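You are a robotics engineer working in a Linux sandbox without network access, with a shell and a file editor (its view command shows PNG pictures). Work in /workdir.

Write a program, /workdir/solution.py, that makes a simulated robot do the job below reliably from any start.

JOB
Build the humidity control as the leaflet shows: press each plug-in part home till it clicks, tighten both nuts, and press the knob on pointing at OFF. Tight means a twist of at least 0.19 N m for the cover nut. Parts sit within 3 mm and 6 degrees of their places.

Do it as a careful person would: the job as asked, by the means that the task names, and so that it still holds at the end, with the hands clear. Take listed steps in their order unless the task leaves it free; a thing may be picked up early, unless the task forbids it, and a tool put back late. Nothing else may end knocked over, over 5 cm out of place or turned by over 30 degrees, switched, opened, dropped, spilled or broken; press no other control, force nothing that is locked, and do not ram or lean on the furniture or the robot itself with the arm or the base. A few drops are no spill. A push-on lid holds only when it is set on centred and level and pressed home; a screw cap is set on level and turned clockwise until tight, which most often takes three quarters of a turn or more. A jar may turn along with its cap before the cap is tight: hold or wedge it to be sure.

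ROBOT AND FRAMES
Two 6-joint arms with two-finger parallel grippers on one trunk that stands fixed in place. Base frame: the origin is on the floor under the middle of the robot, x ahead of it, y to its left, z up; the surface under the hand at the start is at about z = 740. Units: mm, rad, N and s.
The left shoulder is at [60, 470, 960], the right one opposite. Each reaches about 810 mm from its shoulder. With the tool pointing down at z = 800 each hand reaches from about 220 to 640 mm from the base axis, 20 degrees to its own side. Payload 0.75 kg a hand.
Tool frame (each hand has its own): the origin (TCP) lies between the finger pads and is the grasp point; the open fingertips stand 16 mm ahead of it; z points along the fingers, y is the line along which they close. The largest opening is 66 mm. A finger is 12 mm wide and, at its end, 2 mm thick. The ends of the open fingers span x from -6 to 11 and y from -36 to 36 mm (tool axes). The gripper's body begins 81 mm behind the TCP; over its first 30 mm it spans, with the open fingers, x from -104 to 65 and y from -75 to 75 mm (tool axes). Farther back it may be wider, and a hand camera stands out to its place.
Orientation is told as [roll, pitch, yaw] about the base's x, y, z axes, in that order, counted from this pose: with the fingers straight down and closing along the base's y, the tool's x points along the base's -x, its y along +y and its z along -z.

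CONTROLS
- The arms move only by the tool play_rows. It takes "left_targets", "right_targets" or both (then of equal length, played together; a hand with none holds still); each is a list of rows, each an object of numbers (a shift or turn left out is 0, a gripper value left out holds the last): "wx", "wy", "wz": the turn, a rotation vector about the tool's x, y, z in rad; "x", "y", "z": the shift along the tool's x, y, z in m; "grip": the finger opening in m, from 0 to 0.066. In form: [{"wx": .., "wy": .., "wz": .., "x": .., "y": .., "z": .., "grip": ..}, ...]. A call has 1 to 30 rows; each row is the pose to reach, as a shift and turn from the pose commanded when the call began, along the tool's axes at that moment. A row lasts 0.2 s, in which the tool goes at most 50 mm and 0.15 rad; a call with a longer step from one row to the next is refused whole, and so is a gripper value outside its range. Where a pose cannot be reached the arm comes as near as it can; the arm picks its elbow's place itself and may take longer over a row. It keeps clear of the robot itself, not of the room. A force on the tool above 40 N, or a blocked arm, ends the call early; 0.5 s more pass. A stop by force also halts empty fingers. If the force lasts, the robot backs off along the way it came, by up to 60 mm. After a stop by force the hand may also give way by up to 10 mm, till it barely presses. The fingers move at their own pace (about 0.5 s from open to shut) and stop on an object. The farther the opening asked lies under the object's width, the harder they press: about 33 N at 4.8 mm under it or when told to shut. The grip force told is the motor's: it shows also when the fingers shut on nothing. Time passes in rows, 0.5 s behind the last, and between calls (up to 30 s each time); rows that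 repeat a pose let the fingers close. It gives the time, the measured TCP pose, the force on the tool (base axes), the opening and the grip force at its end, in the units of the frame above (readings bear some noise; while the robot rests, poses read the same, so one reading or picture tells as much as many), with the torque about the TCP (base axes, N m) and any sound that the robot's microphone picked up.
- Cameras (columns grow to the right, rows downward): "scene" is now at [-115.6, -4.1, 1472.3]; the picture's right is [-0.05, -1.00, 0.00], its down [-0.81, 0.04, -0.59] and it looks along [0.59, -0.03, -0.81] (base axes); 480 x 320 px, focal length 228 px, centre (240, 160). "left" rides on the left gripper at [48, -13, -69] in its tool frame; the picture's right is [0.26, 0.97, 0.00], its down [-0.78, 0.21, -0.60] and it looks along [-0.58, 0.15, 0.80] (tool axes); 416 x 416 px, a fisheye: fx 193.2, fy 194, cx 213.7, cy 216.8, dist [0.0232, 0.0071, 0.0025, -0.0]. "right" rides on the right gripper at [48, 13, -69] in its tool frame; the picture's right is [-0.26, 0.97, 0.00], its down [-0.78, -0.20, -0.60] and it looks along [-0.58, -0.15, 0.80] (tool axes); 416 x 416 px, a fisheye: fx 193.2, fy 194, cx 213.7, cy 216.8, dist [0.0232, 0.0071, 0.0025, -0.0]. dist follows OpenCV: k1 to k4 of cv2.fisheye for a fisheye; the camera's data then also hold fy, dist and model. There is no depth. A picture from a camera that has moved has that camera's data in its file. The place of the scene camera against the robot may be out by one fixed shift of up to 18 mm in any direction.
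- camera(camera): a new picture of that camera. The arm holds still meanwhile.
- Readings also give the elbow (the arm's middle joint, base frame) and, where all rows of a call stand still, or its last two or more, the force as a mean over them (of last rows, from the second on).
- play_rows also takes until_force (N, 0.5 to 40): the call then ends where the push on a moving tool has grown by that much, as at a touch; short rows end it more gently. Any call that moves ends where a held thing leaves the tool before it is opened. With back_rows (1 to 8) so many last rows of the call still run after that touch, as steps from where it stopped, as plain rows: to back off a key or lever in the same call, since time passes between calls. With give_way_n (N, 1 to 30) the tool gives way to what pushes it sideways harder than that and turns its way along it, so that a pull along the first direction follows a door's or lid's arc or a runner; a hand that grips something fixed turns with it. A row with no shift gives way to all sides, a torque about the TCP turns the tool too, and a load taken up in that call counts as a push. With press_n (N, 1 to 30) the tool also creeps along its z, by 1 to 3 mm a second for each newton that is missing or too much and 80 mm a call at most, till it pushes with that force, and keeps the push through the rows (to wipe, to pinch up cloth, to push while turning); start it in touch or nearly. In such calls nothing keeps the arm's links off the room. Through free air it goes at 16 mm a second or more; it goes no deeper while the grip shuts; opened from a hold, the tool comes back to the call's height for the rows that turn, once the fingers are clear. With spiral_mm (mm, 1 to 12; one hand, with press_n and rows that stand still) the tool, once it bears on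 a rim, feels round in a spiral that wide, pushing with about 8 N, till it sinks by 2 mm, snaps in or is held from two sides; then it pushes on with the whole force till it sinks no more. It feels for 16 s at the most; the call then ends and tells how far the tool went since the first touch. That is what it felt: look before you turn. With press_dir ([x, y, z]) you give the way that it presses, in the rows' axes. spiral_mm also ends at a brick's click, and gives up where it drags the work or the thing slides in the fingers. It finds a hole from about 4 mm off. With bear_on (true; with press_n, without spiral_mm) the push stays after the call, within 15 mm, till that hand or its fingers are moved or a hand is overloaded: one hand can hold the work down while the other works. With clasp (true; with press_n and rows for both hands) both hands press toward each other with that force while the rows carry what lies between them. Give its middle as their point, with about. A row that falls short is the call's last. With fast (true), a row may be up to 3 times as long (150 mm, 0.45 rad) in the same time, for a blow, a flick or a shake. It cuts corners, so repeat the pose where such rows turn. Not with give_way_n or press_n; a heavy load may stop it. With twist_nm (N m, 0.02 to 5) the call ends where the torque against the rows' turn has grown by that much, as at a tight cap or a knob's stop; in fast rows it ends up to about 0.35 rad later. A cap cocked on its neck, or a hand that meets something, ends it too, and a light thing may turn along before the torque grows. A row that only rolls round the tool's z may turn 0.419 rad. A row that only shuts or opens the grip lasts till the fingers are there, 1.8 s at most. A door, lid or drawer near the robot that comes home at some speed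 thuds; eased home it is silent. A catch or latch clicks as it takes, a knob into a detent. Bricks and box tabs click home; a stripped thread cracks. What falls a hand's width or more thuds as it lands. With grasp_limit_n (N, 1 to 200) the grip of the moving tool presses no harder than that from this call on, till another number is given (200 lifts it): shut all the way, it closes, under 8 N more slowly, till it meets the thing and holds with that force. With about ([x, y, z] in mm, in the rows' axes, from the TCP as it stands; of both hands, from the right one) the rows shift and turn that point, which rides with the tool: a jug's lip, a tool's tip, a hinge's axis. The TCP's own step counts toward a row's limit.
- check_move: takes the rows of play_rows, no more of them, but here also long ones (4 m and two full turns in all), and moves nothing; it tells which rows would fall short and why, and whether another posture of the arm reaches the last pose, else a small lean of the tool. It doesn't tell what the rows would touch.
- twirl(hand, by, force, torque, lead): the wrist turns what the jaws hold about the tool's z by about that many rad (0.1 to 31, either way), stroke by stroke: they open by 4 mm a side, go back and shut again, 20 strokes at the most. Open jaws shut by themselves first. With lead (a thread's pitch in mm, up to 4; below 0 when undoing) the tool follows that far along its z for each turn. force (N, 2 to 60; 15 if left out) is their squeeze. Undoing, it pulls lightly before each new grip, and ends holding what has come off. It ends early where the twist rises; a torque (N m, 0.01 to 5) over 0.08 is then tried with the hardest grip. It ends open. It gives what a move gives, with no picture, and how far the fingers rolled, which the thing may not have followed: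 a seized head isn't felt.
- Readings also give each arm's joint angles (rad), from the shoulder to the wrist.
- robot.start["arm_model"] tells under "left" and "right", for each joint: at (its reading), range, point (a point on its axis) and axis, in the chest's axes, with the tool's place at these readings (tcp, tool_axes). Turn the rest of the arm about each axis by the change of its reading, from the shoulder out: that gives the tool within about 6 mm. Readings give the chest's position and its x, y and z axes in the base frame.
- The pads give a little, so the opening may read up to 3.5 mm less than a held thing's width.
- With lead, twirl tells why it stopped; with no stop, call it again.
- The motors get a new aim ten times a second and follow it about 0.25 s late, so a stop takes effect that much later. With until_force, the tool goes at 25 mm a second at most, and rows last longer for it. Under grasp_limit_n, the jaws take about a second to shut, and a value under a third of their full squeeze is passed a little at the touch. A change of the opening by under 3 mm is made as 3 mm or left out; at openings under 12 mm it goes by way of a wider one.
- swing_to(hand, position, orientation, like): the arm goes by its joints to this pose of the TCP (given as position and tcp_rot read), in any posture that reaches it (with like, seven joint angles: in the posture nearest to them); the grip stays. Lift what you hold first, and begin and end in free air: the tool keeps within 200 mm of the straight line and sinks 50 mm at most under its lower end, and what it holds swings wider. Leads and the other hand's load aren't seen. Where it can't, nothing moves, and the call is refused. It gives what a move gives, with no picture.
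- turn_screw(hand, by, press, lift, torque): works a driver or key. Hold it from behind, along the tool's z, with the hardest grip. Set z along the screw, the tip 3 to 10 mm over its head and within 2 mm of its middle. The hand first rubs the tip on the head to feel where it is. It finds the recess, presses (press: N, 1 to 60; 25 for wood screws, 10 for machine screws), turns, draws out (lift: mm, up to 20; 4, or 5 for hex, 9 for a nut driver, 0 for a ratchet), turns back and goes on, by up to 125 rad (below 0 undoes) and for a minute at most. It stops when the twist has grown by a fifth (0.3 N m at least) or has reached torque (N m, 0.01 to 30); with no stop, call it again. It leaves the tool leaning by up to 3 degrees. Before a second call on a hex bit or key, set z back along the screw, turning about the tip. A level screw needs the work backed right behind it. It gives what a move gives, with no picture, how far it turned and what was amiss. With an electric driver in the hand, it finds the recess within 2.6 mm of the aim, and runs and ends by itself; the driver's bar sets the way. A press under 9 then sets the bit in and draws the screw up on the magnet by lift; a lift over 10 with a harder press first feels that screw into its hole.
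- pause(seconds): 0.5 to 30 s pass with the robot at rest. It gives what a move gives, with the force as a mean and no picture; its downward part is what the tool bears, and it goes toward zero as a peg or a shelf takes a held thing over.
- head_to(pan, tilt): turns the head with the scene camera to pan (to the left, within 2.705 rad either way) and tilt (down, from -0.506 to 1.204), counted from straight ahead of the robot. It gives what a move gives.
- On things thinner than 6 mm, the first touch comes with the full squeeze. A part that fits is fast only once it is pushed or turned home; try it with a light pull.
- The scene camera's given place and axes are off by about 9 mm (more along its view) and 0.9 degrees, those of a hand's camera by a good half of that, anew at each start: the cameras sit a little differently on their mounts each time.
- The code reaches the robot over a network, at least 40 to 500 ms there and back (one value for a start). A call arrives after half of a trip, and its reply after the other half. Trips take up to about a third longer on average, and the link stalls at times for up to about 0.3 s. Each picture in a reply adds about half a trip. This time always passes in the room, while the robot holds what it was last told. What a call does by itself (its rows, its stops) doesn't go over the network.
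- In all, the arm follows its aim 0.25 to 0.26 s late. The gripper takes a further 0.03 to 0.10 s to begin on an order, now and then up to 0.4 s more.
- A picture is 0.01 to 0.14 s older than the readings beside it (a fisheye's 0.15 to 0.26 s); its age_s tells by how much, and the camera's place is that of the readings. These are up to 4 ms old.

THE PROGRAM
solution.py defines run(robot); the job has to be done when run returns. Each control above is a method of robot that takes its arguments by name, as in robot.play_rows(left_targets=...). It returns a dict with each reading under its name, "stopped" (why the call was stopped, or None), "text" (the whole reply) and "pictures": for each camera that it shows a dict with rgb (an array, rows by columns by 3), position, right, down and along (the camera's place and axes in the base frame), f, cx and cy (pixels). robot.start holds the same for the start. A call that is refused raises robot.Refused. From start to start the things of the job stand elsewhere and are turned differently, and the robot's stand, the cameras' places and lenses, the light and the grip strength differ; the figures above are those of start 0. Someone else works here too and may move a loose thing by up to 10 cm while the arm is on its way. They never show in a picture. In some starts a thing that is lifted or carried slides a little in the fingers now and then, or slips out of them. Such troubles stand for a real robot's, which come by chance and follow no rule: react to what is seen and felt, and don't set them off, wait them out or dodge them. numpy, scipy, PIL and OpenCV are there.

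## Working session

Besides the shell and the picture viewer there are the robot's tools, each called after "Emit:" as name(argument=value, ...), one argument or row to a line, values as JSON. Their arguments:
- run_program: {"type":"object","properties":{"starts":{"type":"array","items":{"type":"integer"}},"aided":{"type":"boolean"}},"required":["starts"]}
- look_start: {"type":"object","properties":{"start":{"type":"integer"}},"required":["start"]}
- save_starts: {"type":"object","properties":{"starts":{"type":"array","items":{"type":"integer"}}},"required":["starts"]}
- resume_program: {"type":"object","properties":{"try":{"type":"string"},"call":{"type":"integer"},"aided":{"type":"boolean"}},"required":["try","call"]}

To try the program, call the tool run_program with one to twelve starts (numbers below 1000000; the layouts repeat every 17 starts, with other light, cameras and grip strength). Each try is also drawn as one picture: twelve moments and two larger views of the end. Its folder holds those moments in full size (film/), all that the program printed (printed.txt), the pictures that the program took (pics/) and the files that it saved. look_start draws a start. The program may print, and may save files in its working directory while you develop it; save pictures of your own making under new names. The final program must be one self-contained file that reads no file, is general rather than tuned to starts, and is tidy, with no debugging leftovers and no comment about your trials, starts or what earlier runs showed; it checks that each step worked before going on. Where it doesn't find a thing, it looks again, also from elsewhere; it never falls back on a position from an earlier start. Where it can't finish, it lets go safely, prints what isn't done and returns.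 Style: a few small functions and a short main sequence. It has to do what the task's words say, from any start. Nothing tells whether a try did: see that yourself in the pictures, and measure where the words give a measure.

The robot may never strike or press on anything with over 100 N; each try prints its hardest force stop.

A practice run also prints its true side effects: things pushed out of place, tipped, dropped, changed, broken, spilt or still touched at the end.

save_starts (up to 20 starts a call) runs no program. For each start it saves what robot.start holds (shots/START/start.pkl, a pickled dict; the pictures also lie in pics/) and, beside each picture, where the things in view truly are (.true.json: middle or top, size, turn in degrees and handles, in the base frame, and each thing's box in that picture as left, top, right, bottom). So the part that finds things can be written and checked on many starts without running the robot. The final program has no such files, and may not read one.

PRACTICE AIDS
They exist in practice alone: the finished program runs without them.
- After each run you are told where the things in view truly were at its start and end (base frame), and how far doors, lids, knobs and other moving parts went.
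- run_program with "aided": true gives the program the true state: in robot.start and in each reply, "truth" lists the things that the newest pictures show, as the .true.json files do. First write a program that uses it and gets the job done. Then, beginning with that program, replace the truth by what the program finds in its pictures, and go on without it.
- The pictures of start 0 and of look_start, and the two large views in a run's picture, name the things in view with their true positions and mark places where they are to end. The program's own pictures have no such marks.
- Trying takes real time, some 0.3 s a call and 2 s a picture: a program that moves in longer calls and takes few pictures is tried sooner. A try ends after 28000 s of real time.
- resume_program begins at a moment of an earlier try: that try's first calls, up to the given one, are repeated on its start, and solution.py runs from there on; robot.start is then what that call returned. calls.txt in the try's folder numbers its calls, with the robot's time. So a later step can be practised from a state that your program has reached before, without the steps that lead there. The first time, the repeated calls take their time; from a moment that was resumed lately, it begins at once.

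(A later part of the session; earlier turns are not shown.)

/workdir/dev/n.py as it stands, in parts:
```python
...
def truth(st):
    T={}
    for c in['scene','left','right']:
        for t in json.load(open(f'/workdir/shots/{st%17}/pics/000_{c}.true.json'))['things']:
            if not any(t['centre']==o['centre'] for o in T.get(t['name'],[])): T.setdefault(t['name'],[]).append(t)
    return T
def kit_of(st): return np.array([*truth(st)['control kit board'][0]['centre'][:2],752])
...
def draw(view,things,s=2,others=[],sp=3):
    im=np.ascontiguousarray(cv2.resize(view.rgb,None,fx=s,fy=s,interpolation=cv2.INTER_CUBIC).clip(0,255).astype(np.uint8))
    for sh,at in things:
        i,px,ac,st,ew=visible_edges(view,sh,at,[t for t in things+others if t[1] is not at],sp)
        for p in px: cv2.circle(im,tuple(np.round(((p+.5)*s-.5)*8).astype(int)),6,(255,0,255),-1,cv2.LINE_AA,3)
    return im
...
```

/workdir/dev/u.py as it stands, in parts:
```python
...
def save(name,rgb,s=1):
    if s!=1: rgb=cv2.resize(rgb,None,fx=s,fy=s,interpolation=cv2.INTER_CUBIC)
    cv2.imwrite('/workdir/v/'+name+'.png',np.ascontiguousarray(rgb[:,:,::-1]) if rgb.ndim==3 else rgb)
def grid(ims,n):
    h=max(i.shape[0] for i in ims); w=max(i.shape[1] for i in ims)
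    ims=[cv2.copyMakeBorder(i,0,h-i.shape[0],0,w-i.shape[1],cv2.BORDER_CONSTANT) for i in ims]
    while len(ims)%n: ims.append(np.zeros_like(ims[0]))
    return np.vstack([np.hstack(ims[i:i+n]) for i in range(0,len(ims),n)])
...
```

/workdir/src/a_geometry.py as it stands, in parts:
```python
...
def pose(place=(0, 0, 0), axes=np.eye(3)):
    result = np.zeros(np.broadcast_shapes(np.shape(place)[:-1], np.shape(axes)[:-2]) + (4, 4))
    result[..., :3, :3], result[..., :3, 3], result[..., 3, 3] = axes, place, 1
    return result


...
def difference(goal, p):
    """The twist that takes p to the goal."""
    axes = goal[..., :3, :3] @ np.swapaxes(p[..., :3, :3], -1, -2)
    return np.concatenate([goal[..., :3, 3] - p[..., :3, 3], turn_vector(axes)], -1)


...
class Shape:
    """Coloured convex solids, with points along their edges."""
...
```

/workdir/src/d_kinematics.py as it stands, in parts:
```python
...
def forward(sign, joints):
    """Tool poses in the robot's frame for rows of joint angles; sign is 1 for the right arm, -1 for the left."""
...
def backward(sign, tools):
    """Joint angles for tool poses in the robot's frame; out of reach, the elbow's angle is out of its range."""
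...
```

```bash
cd /workdir; cat dev/t22.py; echo ------; cat dev/t25.py; echo -----; cat solution.py
```

```text
from n import *
def find_kit(picture):
    view=View(picture); step=5
    x,y=np.meshgrid(np.arange(200,900,step),np.arange(-750,750,step),indexing='ij')
    rgb=view.colours(view.project(np.stack([x,y,np.full(x.shape,752)],-1)))
    warmth=(rgb[...,0]-rgb[...,2])/(rgb.max(-1)+10)
    wood=np.clip((warmth-0.18)*10,-1,1)*(rgb.max(-1)>70)
    best=[]
    for yaw in np.radians(np.arange(-12,13,2)):
        u_,v_=np.meshgrid(np.arange(-230,231,step),np.arange(-440,441,step),indexing='ij')
        out=np.maximum(np.abs(u_*np.cos(yaw)+v_*np.sin(yaw))-160,np.abs(v_*np.cos(yaw)-u_*np.sin(yaw))-380)
        sc=cv2.filter2D(wood,-1,np.float32(-np.sign(out)*(np.abs(out)<25)),borderType=cv2.BORDER_CONSTANT)
        i=np.unravel_index(sc.argmax(),sc.shape); best.append((sc[i],x[i],y[i],yaw))
    _,a,b,yaw=max(best); return pose((a,b,752),turn(Z*yaw))
CASE,PCB=case_shape(),pcb_shape(); out={}
for st in STARTS:
    d=pickle.load(open(f'../shots/{st}/start.pkl','rb')); kit=find_kit(d['pictures']['scene']); print(st,kit[:3,3]-kit_of(st),np.degrees(heading(kit[:3,0])).round(),end=' ')
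    for side,sg in(('left',-1),('right',1)):
        v=View(d['pictures'][side]); tool=pose(d[side+'_position'],Rotation.from_euler('xyz',d[side+'_tcp_rot']).as_matrix()@np.diag([-1.,1,-1]))
        c=Calibration(sg,inverse(kit),inverse(tool)@v.camera); w,k=finger_solids(d[side+'_opening'])
        v.camera=c.mount; v.riders=[(Shape(k,50),inverse(c.mount))]; f=locate(v,[(Shape(w),np.eye(4))],[],spread(4,.4),24,6); c.learn(np.full(6,np.nan),v.camera,f.information)
        q=backward(sg,tool); v.camera,prior=c.expect(q); v.riders=[(Shape(w+k,50),inverse(c.mount))]; t=time.time(); c0=v.camera
        g=locate(v,[(KIT,np.eye(4)),(CASE,pose(CASE_PLACE)),(PCB,pose(STAND_PLACE))],[(TABLE,np.eye(4))],prior,32,12); out[st,side]=v
        print(side[0],round(f.score,2),c.values[12:15].round(1),round(g.score,2),g.count,np.round(distance(v.camera,c0)),round(time.time()-t,1),end=' | ')
    print()
pickle.dump(out,open('S.pkl','wb'))
------
from n import *
W=pickle.load(open('W7.pkl','rb')); CASE,PCB=case_shape(),pcb_shape()
th=[(KIT,np.eye(4)),(CASE,pose(CASE_PLACE)),(PCB,pose(STAND_PLACE)),(TABLE,np.eye(4))]
def mismatch(rgb,colour,gain,flat=False):
    shade=np.geomspace(.3,1.35,22)[:,None]; warm=np.array([1.1,1,.86])**np.clip((.85-shade)*3,0,1.5)
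    tones=[colour*shade,colour*shade*warm]+[colour*shade[13:20]+w for w in((15,) if flat else(15,30,45))]
    tones=np.float32(np.log(np.minimum(np.vstack(tones)*gain,255)+40)); p=np.log(rgb.reshape(-1,3)+40)
    f=lambda a:a-.7*a.mean(1,keepdims=True)
    p,tones=f(p),f(tones)
    d=(np.sum(tones**2,1)-2*p@tones.T).min(1)+np.sum(p**2,1)
    return np.sqrt(np.maximum(d,0)).reshape(rgb.shape[:-1])/.025
px=np.stack(np.meshgrid(np.arange(.5,416,2),np.arange(.5,416,2)),-1).reshape(-1,2); ims=[]
for st,k in[(0,40),(4,3),(7,50),(15,38),(15,12),(7,14)]:
    T=truth(st); c0=np.array([-60,-120 if k>35 else 150,150])
    v=sorted([v for v in W[st] if v.camera[2,2]<-.8],key=lambda v:np.linalg.norm(v.camera[:3,3]-c0))[0]; t=time.time()
    d,c,n,o=v.cast(th,px); P=v.camera[:3,3]+v.rays(px)*np.where(np.isfinite(d),d,1e4)[:,None]
    ok=v.shows(px)&(np.abs(P[:,0])<240)&(np.abs(P[:,1])<480)&(o<4)&(o>=0); m=ok&np.all(c==WOOD,1)
    gain=np.median(v.smooth[::2,::2].reshape(-1,3)[m],0)/WOOD
    bg=np.full((416,416),4.,np.float32); up=lambda m:cv2.resize(np.uint8(m).reshape(208,208),(416,416),interpolation=0)
    for a in np.unique(c[ok],axis=0):
        m=cv2.dilate(up(np.all(c==a,1)),np.ones((3,3)))>0; bg[m]=np.minimum(bg[m],mismatch(v.smooth[m],a,gain,True))
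    C=np.array([WHITE,GREY,SLATE,BRASS,YELLOW,RED,PURPLE,GREEN,ORANGE,BLUE]); D=np.array([mismatch(v.smooth,a,gain) for a in C])
    L=np.clip((bg-D.min(0)-.5)/2,0,1)*up(ok); print(time.time()-t,gain)
    ims+=[v.rgb.astype(np.uint8)[:330],(C[D.argmin(0)]*L[...,None]+(1-L[...,None])*(0,0,0)).astype(np.uint8)[:330]]
save('a',grid(ims,4))
-----
import numpy as np
from scipy.spatial.transform import Rotation as Rot
R0=np.diag([-1.,1,-1])
def rv(v): return Rot.from_rotvec(np.array(v,float)).as_matrix()
def logr(R): return Rot.from_matrix(R).as_rotvec()
def from_rpy(a): return Rot.from_euler('xyz',a).as_matrix()@R0
def to_rpy(R): return Rot.from_matrix(R@R0).as_euler('xyz')
def tool_R(az,tilt,roll):
    "tool leaning by tilt toward azimuth az, rolled about its z"
    return rv([0,0,az])@rv([0,-tilt,0])@R0@rv([0,0,roll])
class H:
    def __init__(s,robot,side):
        s.r=robot; s.side=side; s.last=robot.start
        s.p,s.R=s.meas()
    def meas(s): return np.array(s.last[s.side+'_position']),from_rpy(s.last[s.side+'_tcp_rot'])
    def go(s,p,R=None,grip=None,step=35,hold=0,**kw):
        R=s.R if R is None else R; p=np.array(p,float)
        while True:
            d=s.R.T@(p-s.p); w=logr(s.R.T@R)
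            n=int(max(1,np.ceil(np.linalg.norm(d)/step),np.ceil(np.linalg.norm(w)/.12)))
            m=min(n,30-hold); rows=[]
            for i in list(range(1,m+1))+[m]*hold:
                f=i/n; row=dict(zip(['x','y','z','wx','wy','wz'],map(float,[*(d*f/1000),*(w*f)])))
                if grip is not None: row['grip']=grip/1000
                rows.append(row)
            s.last=s.r.play_rows(**{s.side+'_targets':rows},**kw)
            s.p,s.R=s.p+s.R@d*m/n,s.R@rv(w*m/n)
            if m==n or s.last['stopped']: break
        mp,mR=s.meas()
        print(s.side,'t',s.last['time'],'cmd',s.p.round(1),'err',(mp-s.p).round(1),np.degrees(logr(mR@s.R.T)).round(1),'F',s.last[s.side+'_contact_force'],'q',s.last[s.side+'_joint angles'],s.last['stopped'])
        return s.last
SH={'left':np.array([60.,470,960]),'right':np.array([60.,-470,960])}
L1,L2,L3,A0=305.8,300.,199.7,0.1963
QLO=np.array([-3.054,-1.815,.035,-3.054,-1.833,-3.054]); QHI=np.array([3.054,1.2217,3.107,3.054,2.199,3.054])
def fk(side,q):
    s=-1 if side=='left' else 1
    Rb=rv([0,0,s*q[0]])
    el=SH[side]+Rb@[L1*np.sin(q[1]+A0),0,L1*np.cos(q[1]+A0)]
    Rf=Rb@rv([0,q[1]+q[2],0]); w=el+Rf[:,2]*L2
    R=Rf@rv([0,0,s*q[3]])@rv([0,q[4],0])@rv([0,0,s*q[5]])
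    return w+R[:,2]*L3,R,el,w
def ik(side,p,R,flip=False):
    s=-1 if side=='left' else 1
    w=p-R[:,2]*L3-SH[side]; az=np.arctan2(w[1],w[0]); d=np.linalg.norm(w)
    if d>=L1+L2: return None
    up=np.arctan2(np.hypot(w[0],w[1]),w[2])-np.arccos((L1*L1+d*d-L2*L2)/(2*L1*d))
    fo=up+np.arccos((d*d-L1*L1-L2*L2)/(2*L1*L2))
    M=(rv([0,0,az])@rv([0,fo,0])).T@R
    a,b,c=Rot.from_matrix(M).as_euler('ZYZ')
    if flip: a,b,c=a-np.sign(a)*np.pi,-b,c-np.sign(c)*np.pi
    return np.array([s*az,up-A0,fo-up+A0,s*a,b,s*c])
def margin(q): return -1 if q is None else min((q-QLO).min(),(QHI-q).min())
CAM={'left':np.array([48.,-13,-69]),'right':np.array([48.,13,-69])}
BODY=np.array([(x,y,16) for x in(-6,11) for y in(-38,38)]+[(x,y,z) for x in(-104,65) for y in(-75,75) for z in(-81,-111)]+[(62,0,-60)],float)
def low(p,R): return (p+BODY@R.T)[:,2].min()
def view_pose(side,T,dist,az,tilt,roll,zmin,dirn=(-.2,0,1)):
    R=tool_R(az,tilt,roll); d=np.array(dirn,float); d/=np.linalg.norm(d)
    while True:
        p=np.array(T,float)-R@(CAM[side]+d*dist)
        if low(p,R)>=zmin: return p,R
        dist+=2
def okpose(side,p,R): return margin(ik(side,p,R))>0.03
def shoot(h,T,dist,az,tilt,roll,zmin,up=900,**k):
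    p,R=view_pose(h.side,T,dist,az,tilt,roll,zmin,**k)
    if not okpose(h.side,p,R): print('skip',T,az,tilt,roll); return
    ang=np.linalg.norm(logr(h.R.T@R))
    if ang>0.3 or np.linalg.norm(p-h.p)>80:
        a=h.p+[0,0,max(0,up-low(h.p,h.R))]; b=p+[0,0,max(0,up-low(p,R))]
        h.go(a)
        if ang>1.7:
            h.last=h.r.swing_to(hand=h.side,position=list(b),orientation=list(to_rpy(R)),like=list(np.insert(ik(h.side,b,R),2,0))); h.p,h.R=b,R
        else: h.go(b,R)
    h.go(p,R,hold=2)
    return h.r.camera(camera=h.side)
import pickle
def run(robot):
    T={t['name']:t for t in robot.start['truth']}; kit=np.array(T['control kit board']['centre'][:2])
    rng=np.random.default_rng(int(abs(robot.start['left_position'][0]*10)))
    log=[]
    hs={s:H(robot,s) for s in['left','right']}
    def rec(kind,h,r,**k):
        d={a:b for a,b in r.items() if a not in('text','truth')}; d.update(kind=kind,side=h.side,cmd=(h.p.copy(),h.R.copy()),**k); log.append(d)
    def jgo(h,q,grip=None,hold=0):
        q0=h.q; n=1
        while True:
            ps=[fk(h.side,q0+(q-q0)*(i/n))[:2] for i in range(n+1)]
            if all(np.linalg.norm(a[0]-b[0])<40 and np.linalg.norm(logr(a[1].T@b[1]))<.13 for a,b in zip(ps,ps[1:])): break
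            n+=1
        ps=ps[1:]+[ps[-1]]*hold
        while ps:
            now,ps=ps[:30],ps[30:]
            rows=[dict(zip(['x','y','z','wx','wy','wz'],map(float,[*(h.R.T@(p-h.p)/1000),*logr(h.R.T@R)]))) for p,R in now]
            if grip is not None:
                for r in rows: r['grip']=grip/1000
            h.last=robot.play_rows(**{h.side+'_targets':rows}); h.p,h.R=now[-1]
            extra=[k for k in h.last if not k.startswith(('left_','right_','chest','head')) and k not in('stopped','text','time','pictures','truth') and 'allow' not in k]
            if extra or h.last['stopped']: print(h.last['stopped'],{k:h.last[k] for k in extra})
        h.q=q; rec('move',h,h.last,qc=q,hold=hold)
    def pathlow(h,a,b): return min(low(*fk(h.side,a+(b-a)*f)[:2]) for f in np.linspace(0,1,12))
    for h in hs.values(): h.q=ik(h.side,h.p,h.R)
    park={'left':[250,420,1000],'right':[250,-420,1000]}
    jgo(hs['right'],ik('right',np.array(park['right'],float),R0))
    for side,h in hs.items():
        sg=1 if side=='left' else -1; n=0
        while n<36:
            p=np.array([kit[0]+rng.uniform(-190,110),sg*rng.uniform(-60,400),rng.uniform(800,950)])
            R=tool_R(rng.uniform(-1.3,1.3)*(1 if rng.random()<.6 else 2.4)-sg*.6,rng.uniform(0,.9),0 if rng.random()<.7 else np.pi)
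            q=ik(side,p,R)
            if margin(q)<.05 or q[4]<.3 or q[2]<.45 or low(p,R)<(850 if p[0]>kit[0]-130 else 800): continue
            if (p+BODY@R.T)[:,0].max()>kit[0]+190 or (p+BODY@R.T)[:,0].min()<200: continue
            up0=ik(side,h.p+[0,0,max(0,890-low(h.p,h.R))],h.R); up1=ik(side,p+[0,0,max(0,890-low(p,R))],R)
            if margin(up0)<.02 or margin(up1)<.02 or pathlow(h,up0,up1)<860 or up1[2]<.35: continue
            jgo(h,up0); jgo(h,up1,grip=float(rng.choice([66,66,50,36,24,10,0])))
            if rng.random()<.4:
                ql=ik(side,p-[0,0,10],R)
                if margin(ql)>.02: jgo(h,ql)
            jgo(h,q,hold=1); rec('pic',h,robot.camera(camera=side)); n+=1
        p=np.array([540,sg*60,880.]); R=tool_R(0,.8,0); jgo(h,ik(side,h.p+[0,0,max(0,890-low(h.p,h.R))],h.R)); jgo(h,ik(side,p+[0,0,30],R)); jgo(h,ik(side,p,R))
        for ax in range(3):
            for st in [2]*8+[-2]*12+[4]:
                p=p+np.eye(3)[ax]*st; jgo(h,ik(side,p,R)); log[-1]['kind']='step'
        jgo(h,ik(side,p+[0,0,25],R))
        for i in range(6): rec('pause',h,robot.pause(seconds=2))
        jgo(h,ik(side,np.array(park[side],float),R0))
    pickle.dump(log,open('log.pkl','wb'))
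```

View /workdir/start0/pics/000_scene.png

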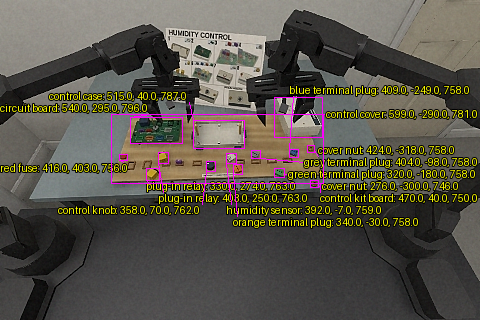

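```bash
cd /workdir; head -c 5000 truth_all.txt; cat dev/u.py; ls runs/007_start0 | head; head -5 runs/007_start0/calls.txt
```

```text
--- 0
   circuit board [540.0, 295.0, 796.0] [190.0, 120.0, 72.0] -90.0 0 [760.0, 832.0]
   control cover [599.0, -290.0, 781.0] [208.0, 138.0, 63.0] 6.0 5 [740.0, 822.0]
   plug-in relay [330.0, 274.0, 763.0] [22.0, 28.0, 35.0] 74.0 90 [752.0, 774.0]
   plug-in relay [403.0, 250.0, 763.0] [22.0, 28.0, 35.0] 20.0 90 [752.0, 774.0]
   purple fuse [375.0, 185.0, 764.0] [22.0, 9.0, 24.0] -90.0 0 [752.0, 776.0]
   red fuse [416.0, 403.0, 756.0] [22.0, 9.0, 24.0] 2.0 90 [752.0, 761.0]
   humidity sensor [392.0, -7.0, 759.0] [26.0, 14.0, 32.0] -146.0 90 [752.0, 766.0]
   green terminal plug [320.0, -180.0, 758.0] [28.0, 13.0, 26.0] -120.0 90 [752.0, 765.0]
   orange terminal plug [340.0, -30.0, 758.0] [28.0, 13.0, 26.0] 19.0 90 [752.0, 765.0]
   blue terminal plug [409.0, -249.0, 758.0] [28.0, 13.0, 26.0] -117.0 90 [752.0, 765.0]
   grey terminal plug [404.0, -98.0, 758.0] [28.0, 13.0, 26.0] 60.0 90 [752.0, 765.0]
   cover nut [424.0, -318.0, 758.0] [25.0, 25.0, 13.0] 8.0 0 [752.0, 765.0]
   cover nut [276.0, -300.0, 746.0] [25.0, 25.0, 13.0] 165.0 180 [740.0, 753.0]
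   control knob [358.0, 70.0, 762.0] [32.0, 32.0, 20.0] -96.0 0 [752.0, 772.0]
   control kit board [470.0, 40.0, 750.0] [760.0, 320.0, 20.0] -90.0 0 [740.0, 760.0]
   control case [515.0, 40.0, 787.0] [200.0, 130.0, 71.0] -90.0 0 [752.0, 823.0]
--- 1
   circuit board [540.0, 245.0, 796.0] [190.0, 120.0, 72.0] -90.0 0 [760.0, 832.0]
   control cover [560.0, -345.0, 782.0] [208.0, 138.0, 63.0] 4.0 5 [740.0, 824.0]
   plug-in relay [333.0, 289.0, 763.0] [22.0, 28.0, 35.0] 163.0 90 [752.0, 774.0]
   plug-in relay [448.0, 144.0, 763.0] [22.0, 28.0, 35.0] -54.0 90 [752.0, 774.0]
   purple fuse [355.0, 101.0, 756.0] [22.0, 9.0, 24.0] 122.0 90 [752.0, 761.0]
   red fuse [348.0, -87.0, 756.0] [22.0, 9.0, 24.0] -67.0 90 [752.0, 761.0]
   humidity sensor [411.0, 52.0, 759.0] [26.0, 14.0, 32.0] -135.0 90 [752.0, 766.0]
   green terminal plug [337.0, -196.0, 758.0] [28.0, 13.0, 26.0] -154.0 90 [752.0, 765.0]
   orange terminal plug [300.0, -7.0, 753.0] [28.0, 13.0, 26.0] 49.0 68 [738.0, 769.0]
   blue terminal plug [331.0, -279.0, 758.0] [28.0, 13.0, 26.0] 139.0 90 [752.0, 765.0]
   grey terminal plug [404.0, -83.0, 758.0] [28.0, 13.0, 26.0] -112.0 90 [752.0, 765.0]
   cover nut [415.0, -335.0, 758.0] [25.0, 25.0, 13.0] -90.0 0 [752.0, 765.0]
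   cover nut [362.0, -379.0, 758.0] [25.0, 25.0, 13.0] 21.0 0 [752.0, 765.0]
   control knob [375.0, -10.0, 762.0] [32.0, 32.0, 20.0] -20.0 0 [752.0, 772.0]
   control kit board [470.0, -10.0, 750.0] [760.0, 320.0, 20.0] -90.0 0 [740.0, 760.0]
   control case [515.0, -10.0, 787.0] [200.0, 130.0, 71.0] -90.0 0 [752.0, 823.0]
--- 2
   circuit board [590.0, 195.0, 796.0] [190.0, 120.0, 72.0] -90.0 0 [760.0, 832.0]
   control cover [557.0, -296.0, 783.0] [208.0, 138.0, 63.0] -90.0 0 [752.0, 815.0]
   plug-in relay [486.0, 129.0, 763.0] [22.0, 28.0, 35.0] 50.0 90 [752.0, 774.0]
   plug-in relay [501.0, 251.0, 763.0] [22.0, 28.0, 35.0] -92.0 90 [752.0, 774.0]
   purple fuse [429.0, 51.0, 756.0] [22.0, 9.0, 24.0] -180.0 90 [752.0, 761.0]
   red fuse [373.0, 207.0, 756.0] [22.0, 9.0, 24.0] -33.0 90 [752.0, 761.0]
   humidity sensor [449.0, -3.0, 759.0] [26.0, 14.0, 32.0] -45.0 90 [752.0, 766.0]
   green terminal plug [389.0, -237.0, 758.0] [28.0, 13.0, 26.0] -90.0 90 [752.0, 765.0]
   orange terminal plug [369.0, -93.0, 758.0] [28.0, 13.0, 26.0] -172.0 90 [752.0, 765.0]
   blue terminal plug [412.0, -354.0, 758.0] [28.0, 13.0, 26.0] -23.0 90 [752.0, 765.0]
   grey terminal plug [377.0, -129.0, 758.0] [28.0, 13.0, 26.0] -5.0 90 [752.0, 765.0]
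   cover nut [455.0, -406.0, 758.0] [25.0, 25.0, 13.0] -113.0 0 [752.0, 765.0]
   cover nut [405.0, -385.0, 758.0] [25.0, 25.0, 13.0] -90.0 0 [752.0, 765.0]
   control knob [425.0, -60.0, 762.0] [32.0, 32.0, 20.0] -20.0 0 [752.0, 772.0]
   control kit board [520.0, -60.0, 750.0] [760.0, 320.0, 20.0] -90.0 0 [740.0, 760.0]
   control case [565.0, -60.0, 787.0] [200.0, 130.0, 71.0] -90.0 0 [752.0, 823.0]
--- 3
   circuit board [590.0, 245.0, 796.0] [190.0, 120.0, 72.0] -90.0 0 [760.0, 832.0]
   control cover [590.0, -265.0, 783.0] [208.0, 138.0, 63.0] -90.0 0 [752.0, 815.0]
   plug-in relay [452.0, 342.0, 763.0] [22.0, 28.0, 35.0] -37.0 90 [752.0, 774.0]
   plug-in relay [604.0, 119.0, 763.0] [22.0, 28.0, 35.0] 63.0 90 [752.0, 774.0]
   purple fuse [425.0, 135.0, 764.0] [22.0, 9.0, 24.0] -90.0 0 [752.0, 776.0]
   red fuse [371.0, -40.0, 756.0] [22.0, 9.0, 24.0] 89.0 90 [752.0, 761.0]
   humidity sensor [533.0, 120.0, 759.0] [26.0, 14.0, 32.0] 131.0 90 [752.0, 766.0]
   green terminal plug [361.0, -199.0, 758.0] [28.0, 13.0, 26.0] -76.0 90 [752.0, 765.0]
   orange terminal plug [367.0, -92.0, 758.0] [28.0, 13.0, 26.0] 134.0 90 [752.0, 765.0]
   blue terminal plug [363.0, -360.0, 758.0] [28.0, 13.0, 26.0] 89.0 90 [752.0, 765.0]
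   grey terminal plug [425.0, -150.0, 765.0] [28.0, 13.0, 26.0] -90.0 0 [752.0, 778.0]
   cover nut [482.0, -342.0, 758.0] [25.0, 25.0, 13.0] -69.0 0 [752.0, 765.0]
   coverimport json, pickle, numpy as np, cv2
from scipy.spatial.transform import Rotation as Rot
def load_pic(path):
    p=json.load(open(path.replace('.png','.json')))
    for k in ['position','right','down','along','dist']:
        if k in p: p[k]=np.array(p[k],float)
    p['rgb']=cv2.imread(path)[:,:,::-1].copy()
    return p
def ray(p,uv):
    uv=np.atleast_2d(np.array(uv,float))
    x=(uv[:,0]-p['cx'])/p['f']; y=(uv[:,1]-p['cy'])/p.get('fy',p['f'])
    if p.get('model')=='fisheye':
        rd=np.hypot(x,y); th=rd.copy(); k=p['dist']
        for _ in range(8):
            t2=th*th; th=rd/(1+t2*(k[0]+t2*(k[1]+t2*(k[2]+t2*k[3]))))
        s=np.sin(th)/np.maximum(rd,1e-9); d=np.stack([x*s,y*s,np.cos(th)],1)
    else: d=np.stack([x,y,np.ones_like(x)],1)
    return d@np.array([p['right'],p['down'],p['along']])
def hit(p,uv,z):
    d=ray(p,uv); return p['position']+d*((z-p['position'][2])/d[:,2])[:,None]
def proj(p,X):
    X=np.asarray(X,float); c=(X-p['position'])@np.array([p['right'],p['down'],p['along']]).T
    if p.get('model')=='fisheye':
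        r=np.hypot(c[...,0],c[...,1]); th=np.arctan2(r,c[...,2]); k=p['dist']; t2=th*th
        s=th*(1+t2*(k[0]+t2*(k[1]+t2*(k[2]+t2*k[3]))))/np.maximum(r,1e-9)
    else: s=1/c[...,2]
    return np.stack([p['cx']+p['f']*c[...,0]*s,p['cy']+p.get('fy',p['f'])*c[...,1]*s],-1)
def save(name,rgb,s=1):
    if s!=1: rgb=cv2.resize(rgb,None,fx=s,fy=s,interpolation=cv2.INTER_CUBIC)
    cv2.imwrite('/workdir/v/'+name+'.png',np.ascontiguousarray(rgb[:,:,::-1]) if rgb.ndim==3 else rgb)
def grid(ims,n):
    h=max(i.shape[0] for i in ims); w=max(i.shape[1] for i in ims)
    ims=[cv2.copyMakeBorder(i,0,h-i.shape[0],0,w-i.shape[1],cv2.BORDER_CONSTANT) for i in ims]
    while len(ims)%n: ims.append(np.zeros_like(ims[0]))
    return np.vstack([np.hstack(ims[i:i+n]) for i in range(0,len(ims),n)])
def virt(p,T,half,n,up=(0,0,1)):
    "pinhole view from the picture's place, aimed at T, spanning +-half mm there"
    a=np.array(T,float)-p['position']; d=np.linalg.norm(a); a/=d
    up=np.array(up,float)
    if abs(a@up)>.97: up=np.array([1.,0,0])
    r=np.cross(a,up); r/=np.linalg.norm(r); dn=np.cross(a,r)
    q=dict(position=p['position'],right=r,down=dn,along=a,f=n/2/half*d,cx=(n-1)/2,cy=(n-1)/2)
    uv=np.stack(np.meshgrid(np.arange(n),np.arange(n)),-1).reshape(-1,2)
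    m=proj(p,p['position']+ray(q,uv)).reshape(n,n,2).astype(np.float32)
    q['rgb']=cv2.remap(p['rgb'],m[...,0],m[...,1],cv2.INTER_CUBIC)
    return q
def bright(im,g=1.5): return np.clip(255*(im/255.)**.8*g**.5,0,255).astype(np.uint8)
def label(im,t):
    im=np.ascontiguousarray(im); cv2.putText(im,str(t),(3,14),0,.5,(255,255,0),1); return im
def moved(p,x):
    q=dict(p); R=Rot.from_rotvec(x[3:]).as_matrix(); q['position']=p['position']+x[:3]
    for k in ['right','down','along']: q[k]=R@p[k]
    return q
def pnp(p,X,uv):
    from scipy.optimize import least_squares
    r=least_squares(lambda x:np.r_[(proj(moved(p,x),np.array(X,float))-np.array(uv)).ravel(),x[:3]*.01],np.zeros(6)); print('pnp',r.x[:3].round(1),np.degrees(r.x[3:]).round(2),np.abs(r.fun).max().round(2))
    return moved(p,r.x)
def ortho(p,c,hx,hy,z,s,step=10):
    X,Y=np.meshgrid(np.arange(hx,-hx,-1/s)+c[0],np.arange(hy,-hy,-1/s)+c[1],indexing='ij')
    m=proj(p,np.stack([X,Y,np.full_like(X,z)],-1)).astype(np.float32)
    im=bright(cv2.remap(p['rgb'],m[...,0],m[...,1],cv2.INTER_CUBIC),1.2)
    if step:
        for x in range(-(hx//step)*step,hx,step):
            for y in range(-(hy//step)*step,hy,step):
                cv2.circle(im,(int((hy-y)*s),int((hx-x)*s)),2 if x%50==0 and y%50==0 else 1,(255,0,255),-1)
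    return im
calls.txt
film
film.png
log.pkl
pics
printed.txt
solution.py
1 2.4 s play_rows
2 3.2 s play_rows
3 5.0 s play_rows
4 5.9 s play_rows
5 6.9 s play_rows
```

```bash
cd /workdir/dev; cat > t26.py <<'E'
from n import *
ab={'control cover':'COV','plug-in relay':'rel','purple fuse':'pur','red fuse':'red','humidity sensor':'sen','green terminal plug':'grn','orange terminal plug':'org','blue terminal plug':'blu','grey terminal plug':'gry','cover nut':'nut','control knob':'knb'}
for st in range(17):
    T=truth(st);k=kit_of(st); s=f'{st} kit{int(k[0])},{int(k[1])} '
    for n,a in ab.items():
        for t in T.get(n,[]):
            c=np.array(t['centre'])-k
            tilt=[v for kk,v in t.items() if 'tilt' in kk or 'tip' in kk or 'lean' in kk]
            s+=f"{a}({c[0]:.0f},{c[1]:.0f},{c[2]:.0f}|{tilt[0] if tilt else ''}) "
    print(s)
print(T['control cover'],T['cover nut'])
E
python t26.py
```

```text
0 kit470,40 COV(129,-330,29|5) rel(-140,234,11|90) rel(-67,210,11|90) pur(-95,145,12|0) red(-54,363,4|90) sen(-78,-47,7|90) grn(-150,-220,6|90) org(-130,-70,6|90) blu(-61,-289,6|90) gry(-66,-138,6|90) nut(-46,-358,6|0) nut(-194,-340,-6|180) knb(-112,30,10|0) 
1 kit470,-10 COV(90,-335,30|5) rel(-137,299,11|90) rel(-22,154,11|90) pur(-115,111,4|90) red(-122,-77,4|90) sen(-59,62,7|90) grn(-133,-186,6|90) org(-170,3,1|68) blu(-139,-269,6|90) gry(-66,-73,6|90) nut(-55,-325,6|0) nut(-108,-369,6|0) knb(-95,0,10|0) 
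2 kit520,-60 COV(37,-236,31|0) rel(-34,189,11|90) rel(-19,311,11|90) pur(-91,111,4|90) red(-147,267,4|90) sen(-71,57,7|90) grn(-131,-177,6|90) org(-151,-33,6|90) blu(-108,-294,6|90) gry(-143,-69,6|90) nut(-65,-346,6|0) nut(-115,-325,6|0) knb(-95,0,10|0) 
3 kit520,-10 COV(70,-255,31|0) rel(-68,352,11|90) rel(84,129,11|90) pur(-95,145,12|0) red(-149,-30,4|90) sen(13,130,7|90) grn(-159,-189,6|90) org(-153,-82,6|90) blu(-157,-350,6|90) gry(-95,-140,13|0) nut(-38,-332,6|0) nut(-84,-391,-3|33) knb(-69,33,10|0) 
4 kit470,-60 COV(70,-255,31|0) rel(-92,364,11|90) rel(175,273,5|58) pur(-34,128,4|90) red(-26,230,4|90) sen(-66,90,7|90) grn(-130,-143,6|90) org(-143,-32,6|90) blu(-156,-260,6|90) gry(-137,-95,6|90) nut(-40,-358,6|0) nut(-157,-356,6|0) knb(-95,0,10|0) 
5 kit520,-10 COV(93,-356,30|5) rel(-56,293,11|90) rel(-191,249,2|90) pur(-110,114,4|90) red(96,129,4|90) sen(-53,97,7|90) grn(-170,-161,1|90) org(-95,-80,13|0) blu(-121,-236,6|90) gry(-95,-140,13|0) nut(-55,-325,6|0) nut(-102,-355,6|0) knb(-77,32,10|0) 
6 kit470,40 COV(94,-285,31|0) rel(-42,411,2|90) rel(-18,164,11|90) pur(-115,130,4|90) red(-177,199,-8|90) sen(-61,-54,7|90) grn(-156,-208,6|90) org(-128,-95,6|90) blu(-157,-248,6|90) gry(-95,-140,13|0) nut(-66,-355,6|0) nut(-111,-290,6|0) knb(-95,0,10|0) 
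7 kit520,40 COV(100,-280,31|0) rel(-149,408,5|180) rel(-24,328,11|90) pur(-104,117,4|90) red(2,400,-8|90) sen(-65,45,7|90) grn(-148,-216,6|90) org(-168,-66,2|63) blu(-127,-271,6|90) gry(-146,-134,6|90) nut(-50,-290,6|0) nut(-165,-398,-5|0) knb(-74,-20,10|0) 
8 kit470,-60 COV(56,-331,31|0) rel(-57,223,11|90) rel(-139,113,11|90) pur(-95,145,12|0) red(172,260,-2|90) sen(-59,101,7|90) grn(-149,-179,6|90) org(-71,-96,6|90) blu(-157,-270,6|90) gry(-95,-140,13|0) nut(-55,-325,6|0) nut(-166,-391,0|90) knb(-72,5,10|0) 
9 kit470,40 COV(85,-268,31|0) rel(-50,366,11|90) rel(-42,206,11|90) pur(-44,14,4|90) red(-126,337,4|90) sen(-114,121,7|90) grn(-154,-197,6|90) org(-127,-85,6|90) blu(-149,-298,6|90) gry(-70,-149,6|90) nut(-159,-354,6|0) knb(-105,-23,10|0) 
10 kit470,-10 COV(59,-379,31|0) rel(-40,368,11|90) rel(-57,237,11|90) pur(-54,68,4|90) red(-175,265,-8|90) sen(-48,115,7|90) grn(-145,-197,6|90) org(-135,-54,6|90) blu(-95,-260,13|0) gry(-95,-140,13|0) nut(-55,-325,6|0) nut(-170,-389,-5|0) knb(-83,7,10|0) 
11 kit520,-10 COV(70,-255,31|0) rel(-59,208,11|90) rel(-144,156,11|90) pur(-45,148,4|90) red(-26,302,4|90) sen(-72,50,7|90) grn(-159,-219,6|90) org(-145,-90,6|90) blu(-182,-301,1|180) gry(-69,-114,6|90) nut(-42,-336,6|0) nut(-100,-343,6|0) knb(-74,7,10|0) 
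12 kit470,40 COV(70,-255,31|0) rel(-177,400,2|90) rel(-143,80,11|90) pur(-76,133,12|2) red(-140,-18,4|90) sen(-42,135,7|90) grn(-95,-200,13|0) org(-126,-75,6|90) blu(-131,-271,6|90) gry(-127,-144,6|90) nut(-64,-356,6|0) nut(-158,-350,6|0) knb(-95,0,10|0) 
13 kit470,40 COV(77,-281,31|0) rel(-174,321,4|58) rel(-145,234,11|90) pur(-65,140,4|90) red(-130,81,4|90) sen(-88,21,7|90) grn(-170,-190,2|114) org(-146,-56,6|90) blu(-122,-282,6|90) gry(-158,-122,6|90) nut(-57,-353,6|0) nut(-143,-350,6|0) knb(-82,-28,10|0) 
14 kit470,40 COV(86,-330,31|0) rel(150,121,11|90) rel(-150,87,11|90) pur(-15,128,4|90) red(-52,234,4|90) sen(-53,101,7|90) grn(-136,-172,6|90) org(-124,-125,6|90) blu(-137,-247,6|90) gry(-95,-140,13|0) nut(-56,-390,-3|34) nut(-146,-317,6|0) knb(-89,-31,10|0) 
15 kit520,-110 COV(70,-255,31|0) rel(-24,286,11|90) rel(-24,397,5|90) pur(28,135,4|90) red(137,52,4|90) sen(-47,120,7|90) grn(-119,-224,6|90) org(-139,-69,6|90) blu(-69,-242,6|90) gry(-139,-146,6|90) nut(-55,-292,6|0) nut(-82,-367,6|0) knb(-95,0,10|0) 
16 kit470,-60 COV(96,-263,31|0) rel(-138,247,11|90) rel(-89,356,11|90) pur(-42,0,4|90) red(-33,332,4|90) sen(-67,124,7|90) grn(-152,-225,6|90) org(-144,-68,6|90) blu(-70,-249,6|90) gry(-135,-181,6|90) nut(-32,-393,-5|0) nut(-173,-325,-3|20) knb(-95,0,10|0) 
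[{'name': 'control cover', 'centre': [566.0, -323.0, 783.0], 'size': [208.0, 138.0, 63.0], 'yaw': 86.0, 'tilt': 0, 'foot_top_z': [752.0, 815.0], 'box': [251, 148, 294, 174]}] [{'name': 'cover nut', 'centre': [438.0, -453.0, 747.0], 'size': [25.0, 25.0, 13.0], 'yaw': 100.0, 'tilt': 0, 'foot_top_z': [740.0, 753.0]}, {'name': 'cover nut', 'centre': [297.0, -385.0, 749.0], 'size': [25.0, 25.0, 13.0], 'yaw': 0.0, 'tilt': 20, 'foot_top_z': [738.0, 759.0]}]
```

```bash
cd /workdir/dev; cat > t27.py <<'E'
from n import *
L=pickle.load(open('../runs/007_start0/log.pkl','rb'))
print({k:(v if k!='pictures' else list(v)) for k,v in L[5].items() if not k.startswith('right')})
d=pickle.load(open('../shots/0/start.pkl','rb')); print([k for k in d]); print(d['text'][:1500])
# how well does FK of the read joints match the read pose
E=[]
for r in L:
    if r['kind'] in('move','step'):
        s=r['side'];sg=1 if s=='right' else -1
        T=pose(r[s+'_position'],Rotation.from_euler('xyz',r[s+'_tcp_rot']).as_matrix()@np.diag([-1.,1,-1]))
        q=np.delete(r[s+'_joint angles'],2); E.append(np.r_[difference(T,forward(sg,q))*[1,1,1,1e3,1e3,1e3],(backward(sg,T)-q)*1e3])
E=np.array(E); print(E.mean(0),E.std(0),sep='\n')
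W=pickle.load(open('W7.pkl','rb'))
ims=[]
for st in (0,4,7,15):
    v=max(W[st],key=lambda v:v.camera[0,2]-abs(v.camera[1,3]-150)/1500)
    lf=Shape([box((215,330),(-200,200),(-12,250),WHITE)],3)
    ims.append(draw(v,[(lf,np.eye(4))],1))
save('a',grid(ims,4))
E
python t27.py
```

```text
{'stopped': None, 'taken': '', 'pictures': ['left'], 'kind': 'pic', 'side': 'left', 'cmd': (array([457.57, 113.99, 947.54]), array([[-0.81, -0.28,  0.52],
       [-0.24,  0.96,  0.15],
       [-0.54,  0.  , -0.84]]))}
['stopped', 'text', 'time', 'left_position', 'left_tcp_rot', 'left_contact_force', 'left_wrist_torque', 'left_opening', 'left_gripper_force', 'left_joint angles', 'left_elbow', 'right_position', 'right_tcp_rot', 'right_contact_force', 'right_wrist_torque', 'right_opening', 'right_gripper_force', 'right_joint angles', 'right_elbow', 'chest position', 'chest axes', 'head pan, tilt', 'pictures', 'arm_model']
time: 0.0
left_position: [328.0, 131.3, 1031.7]
left_tcp_rot: [0.014, 0.009, -0.003]
left_contact_force: [0.1, -0.2, 0.6]
left_wrist_torque: [0.03, -0.03, 0.0]
left_opening: 65.9
left_gripper_force: 0.1
left_joint angles: [0.902, 0.262, 0.0, 1.319, 0.0, 1.578, 0.897]
left_elbow: [143.8, 364.1, 1233.9]
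right_position: [258.7, -127.5, 1082.6]
right_tcp_rot: [-0.012, 0.009, 0.003]
right_contact_force: [-0.3, 0.2, -0.2]
right_wrist_torque: [-0.01, 0.03, -0.01]
right_opening: 65.9
right_gripper_force: 0.0
right_joint angles: [1.044, 0.14, 0.0, 1.318, 0.002, 1.698, 1.04]
right_elbow: [111.0, -383.0, 1248.9]
chest position: [0.3, -0.1, 959.9]
chest axes: [[1.0, 0.0, 0.0], [0.0, 1.0, 0.0], [0.0, 0.0, 1.0]]
head pan, tilt: [-0.045, 0.939]
[ 0.01  0.01  0.12  0.06 -0.4   0.04  0.03 -0.23  0.16 -0.54 -0.03  1.14]
[0.27 0.29 0.38 1.19 1.13 1.21 0.65 0.89 1.3  1.52 1.36 1.5 ]
```

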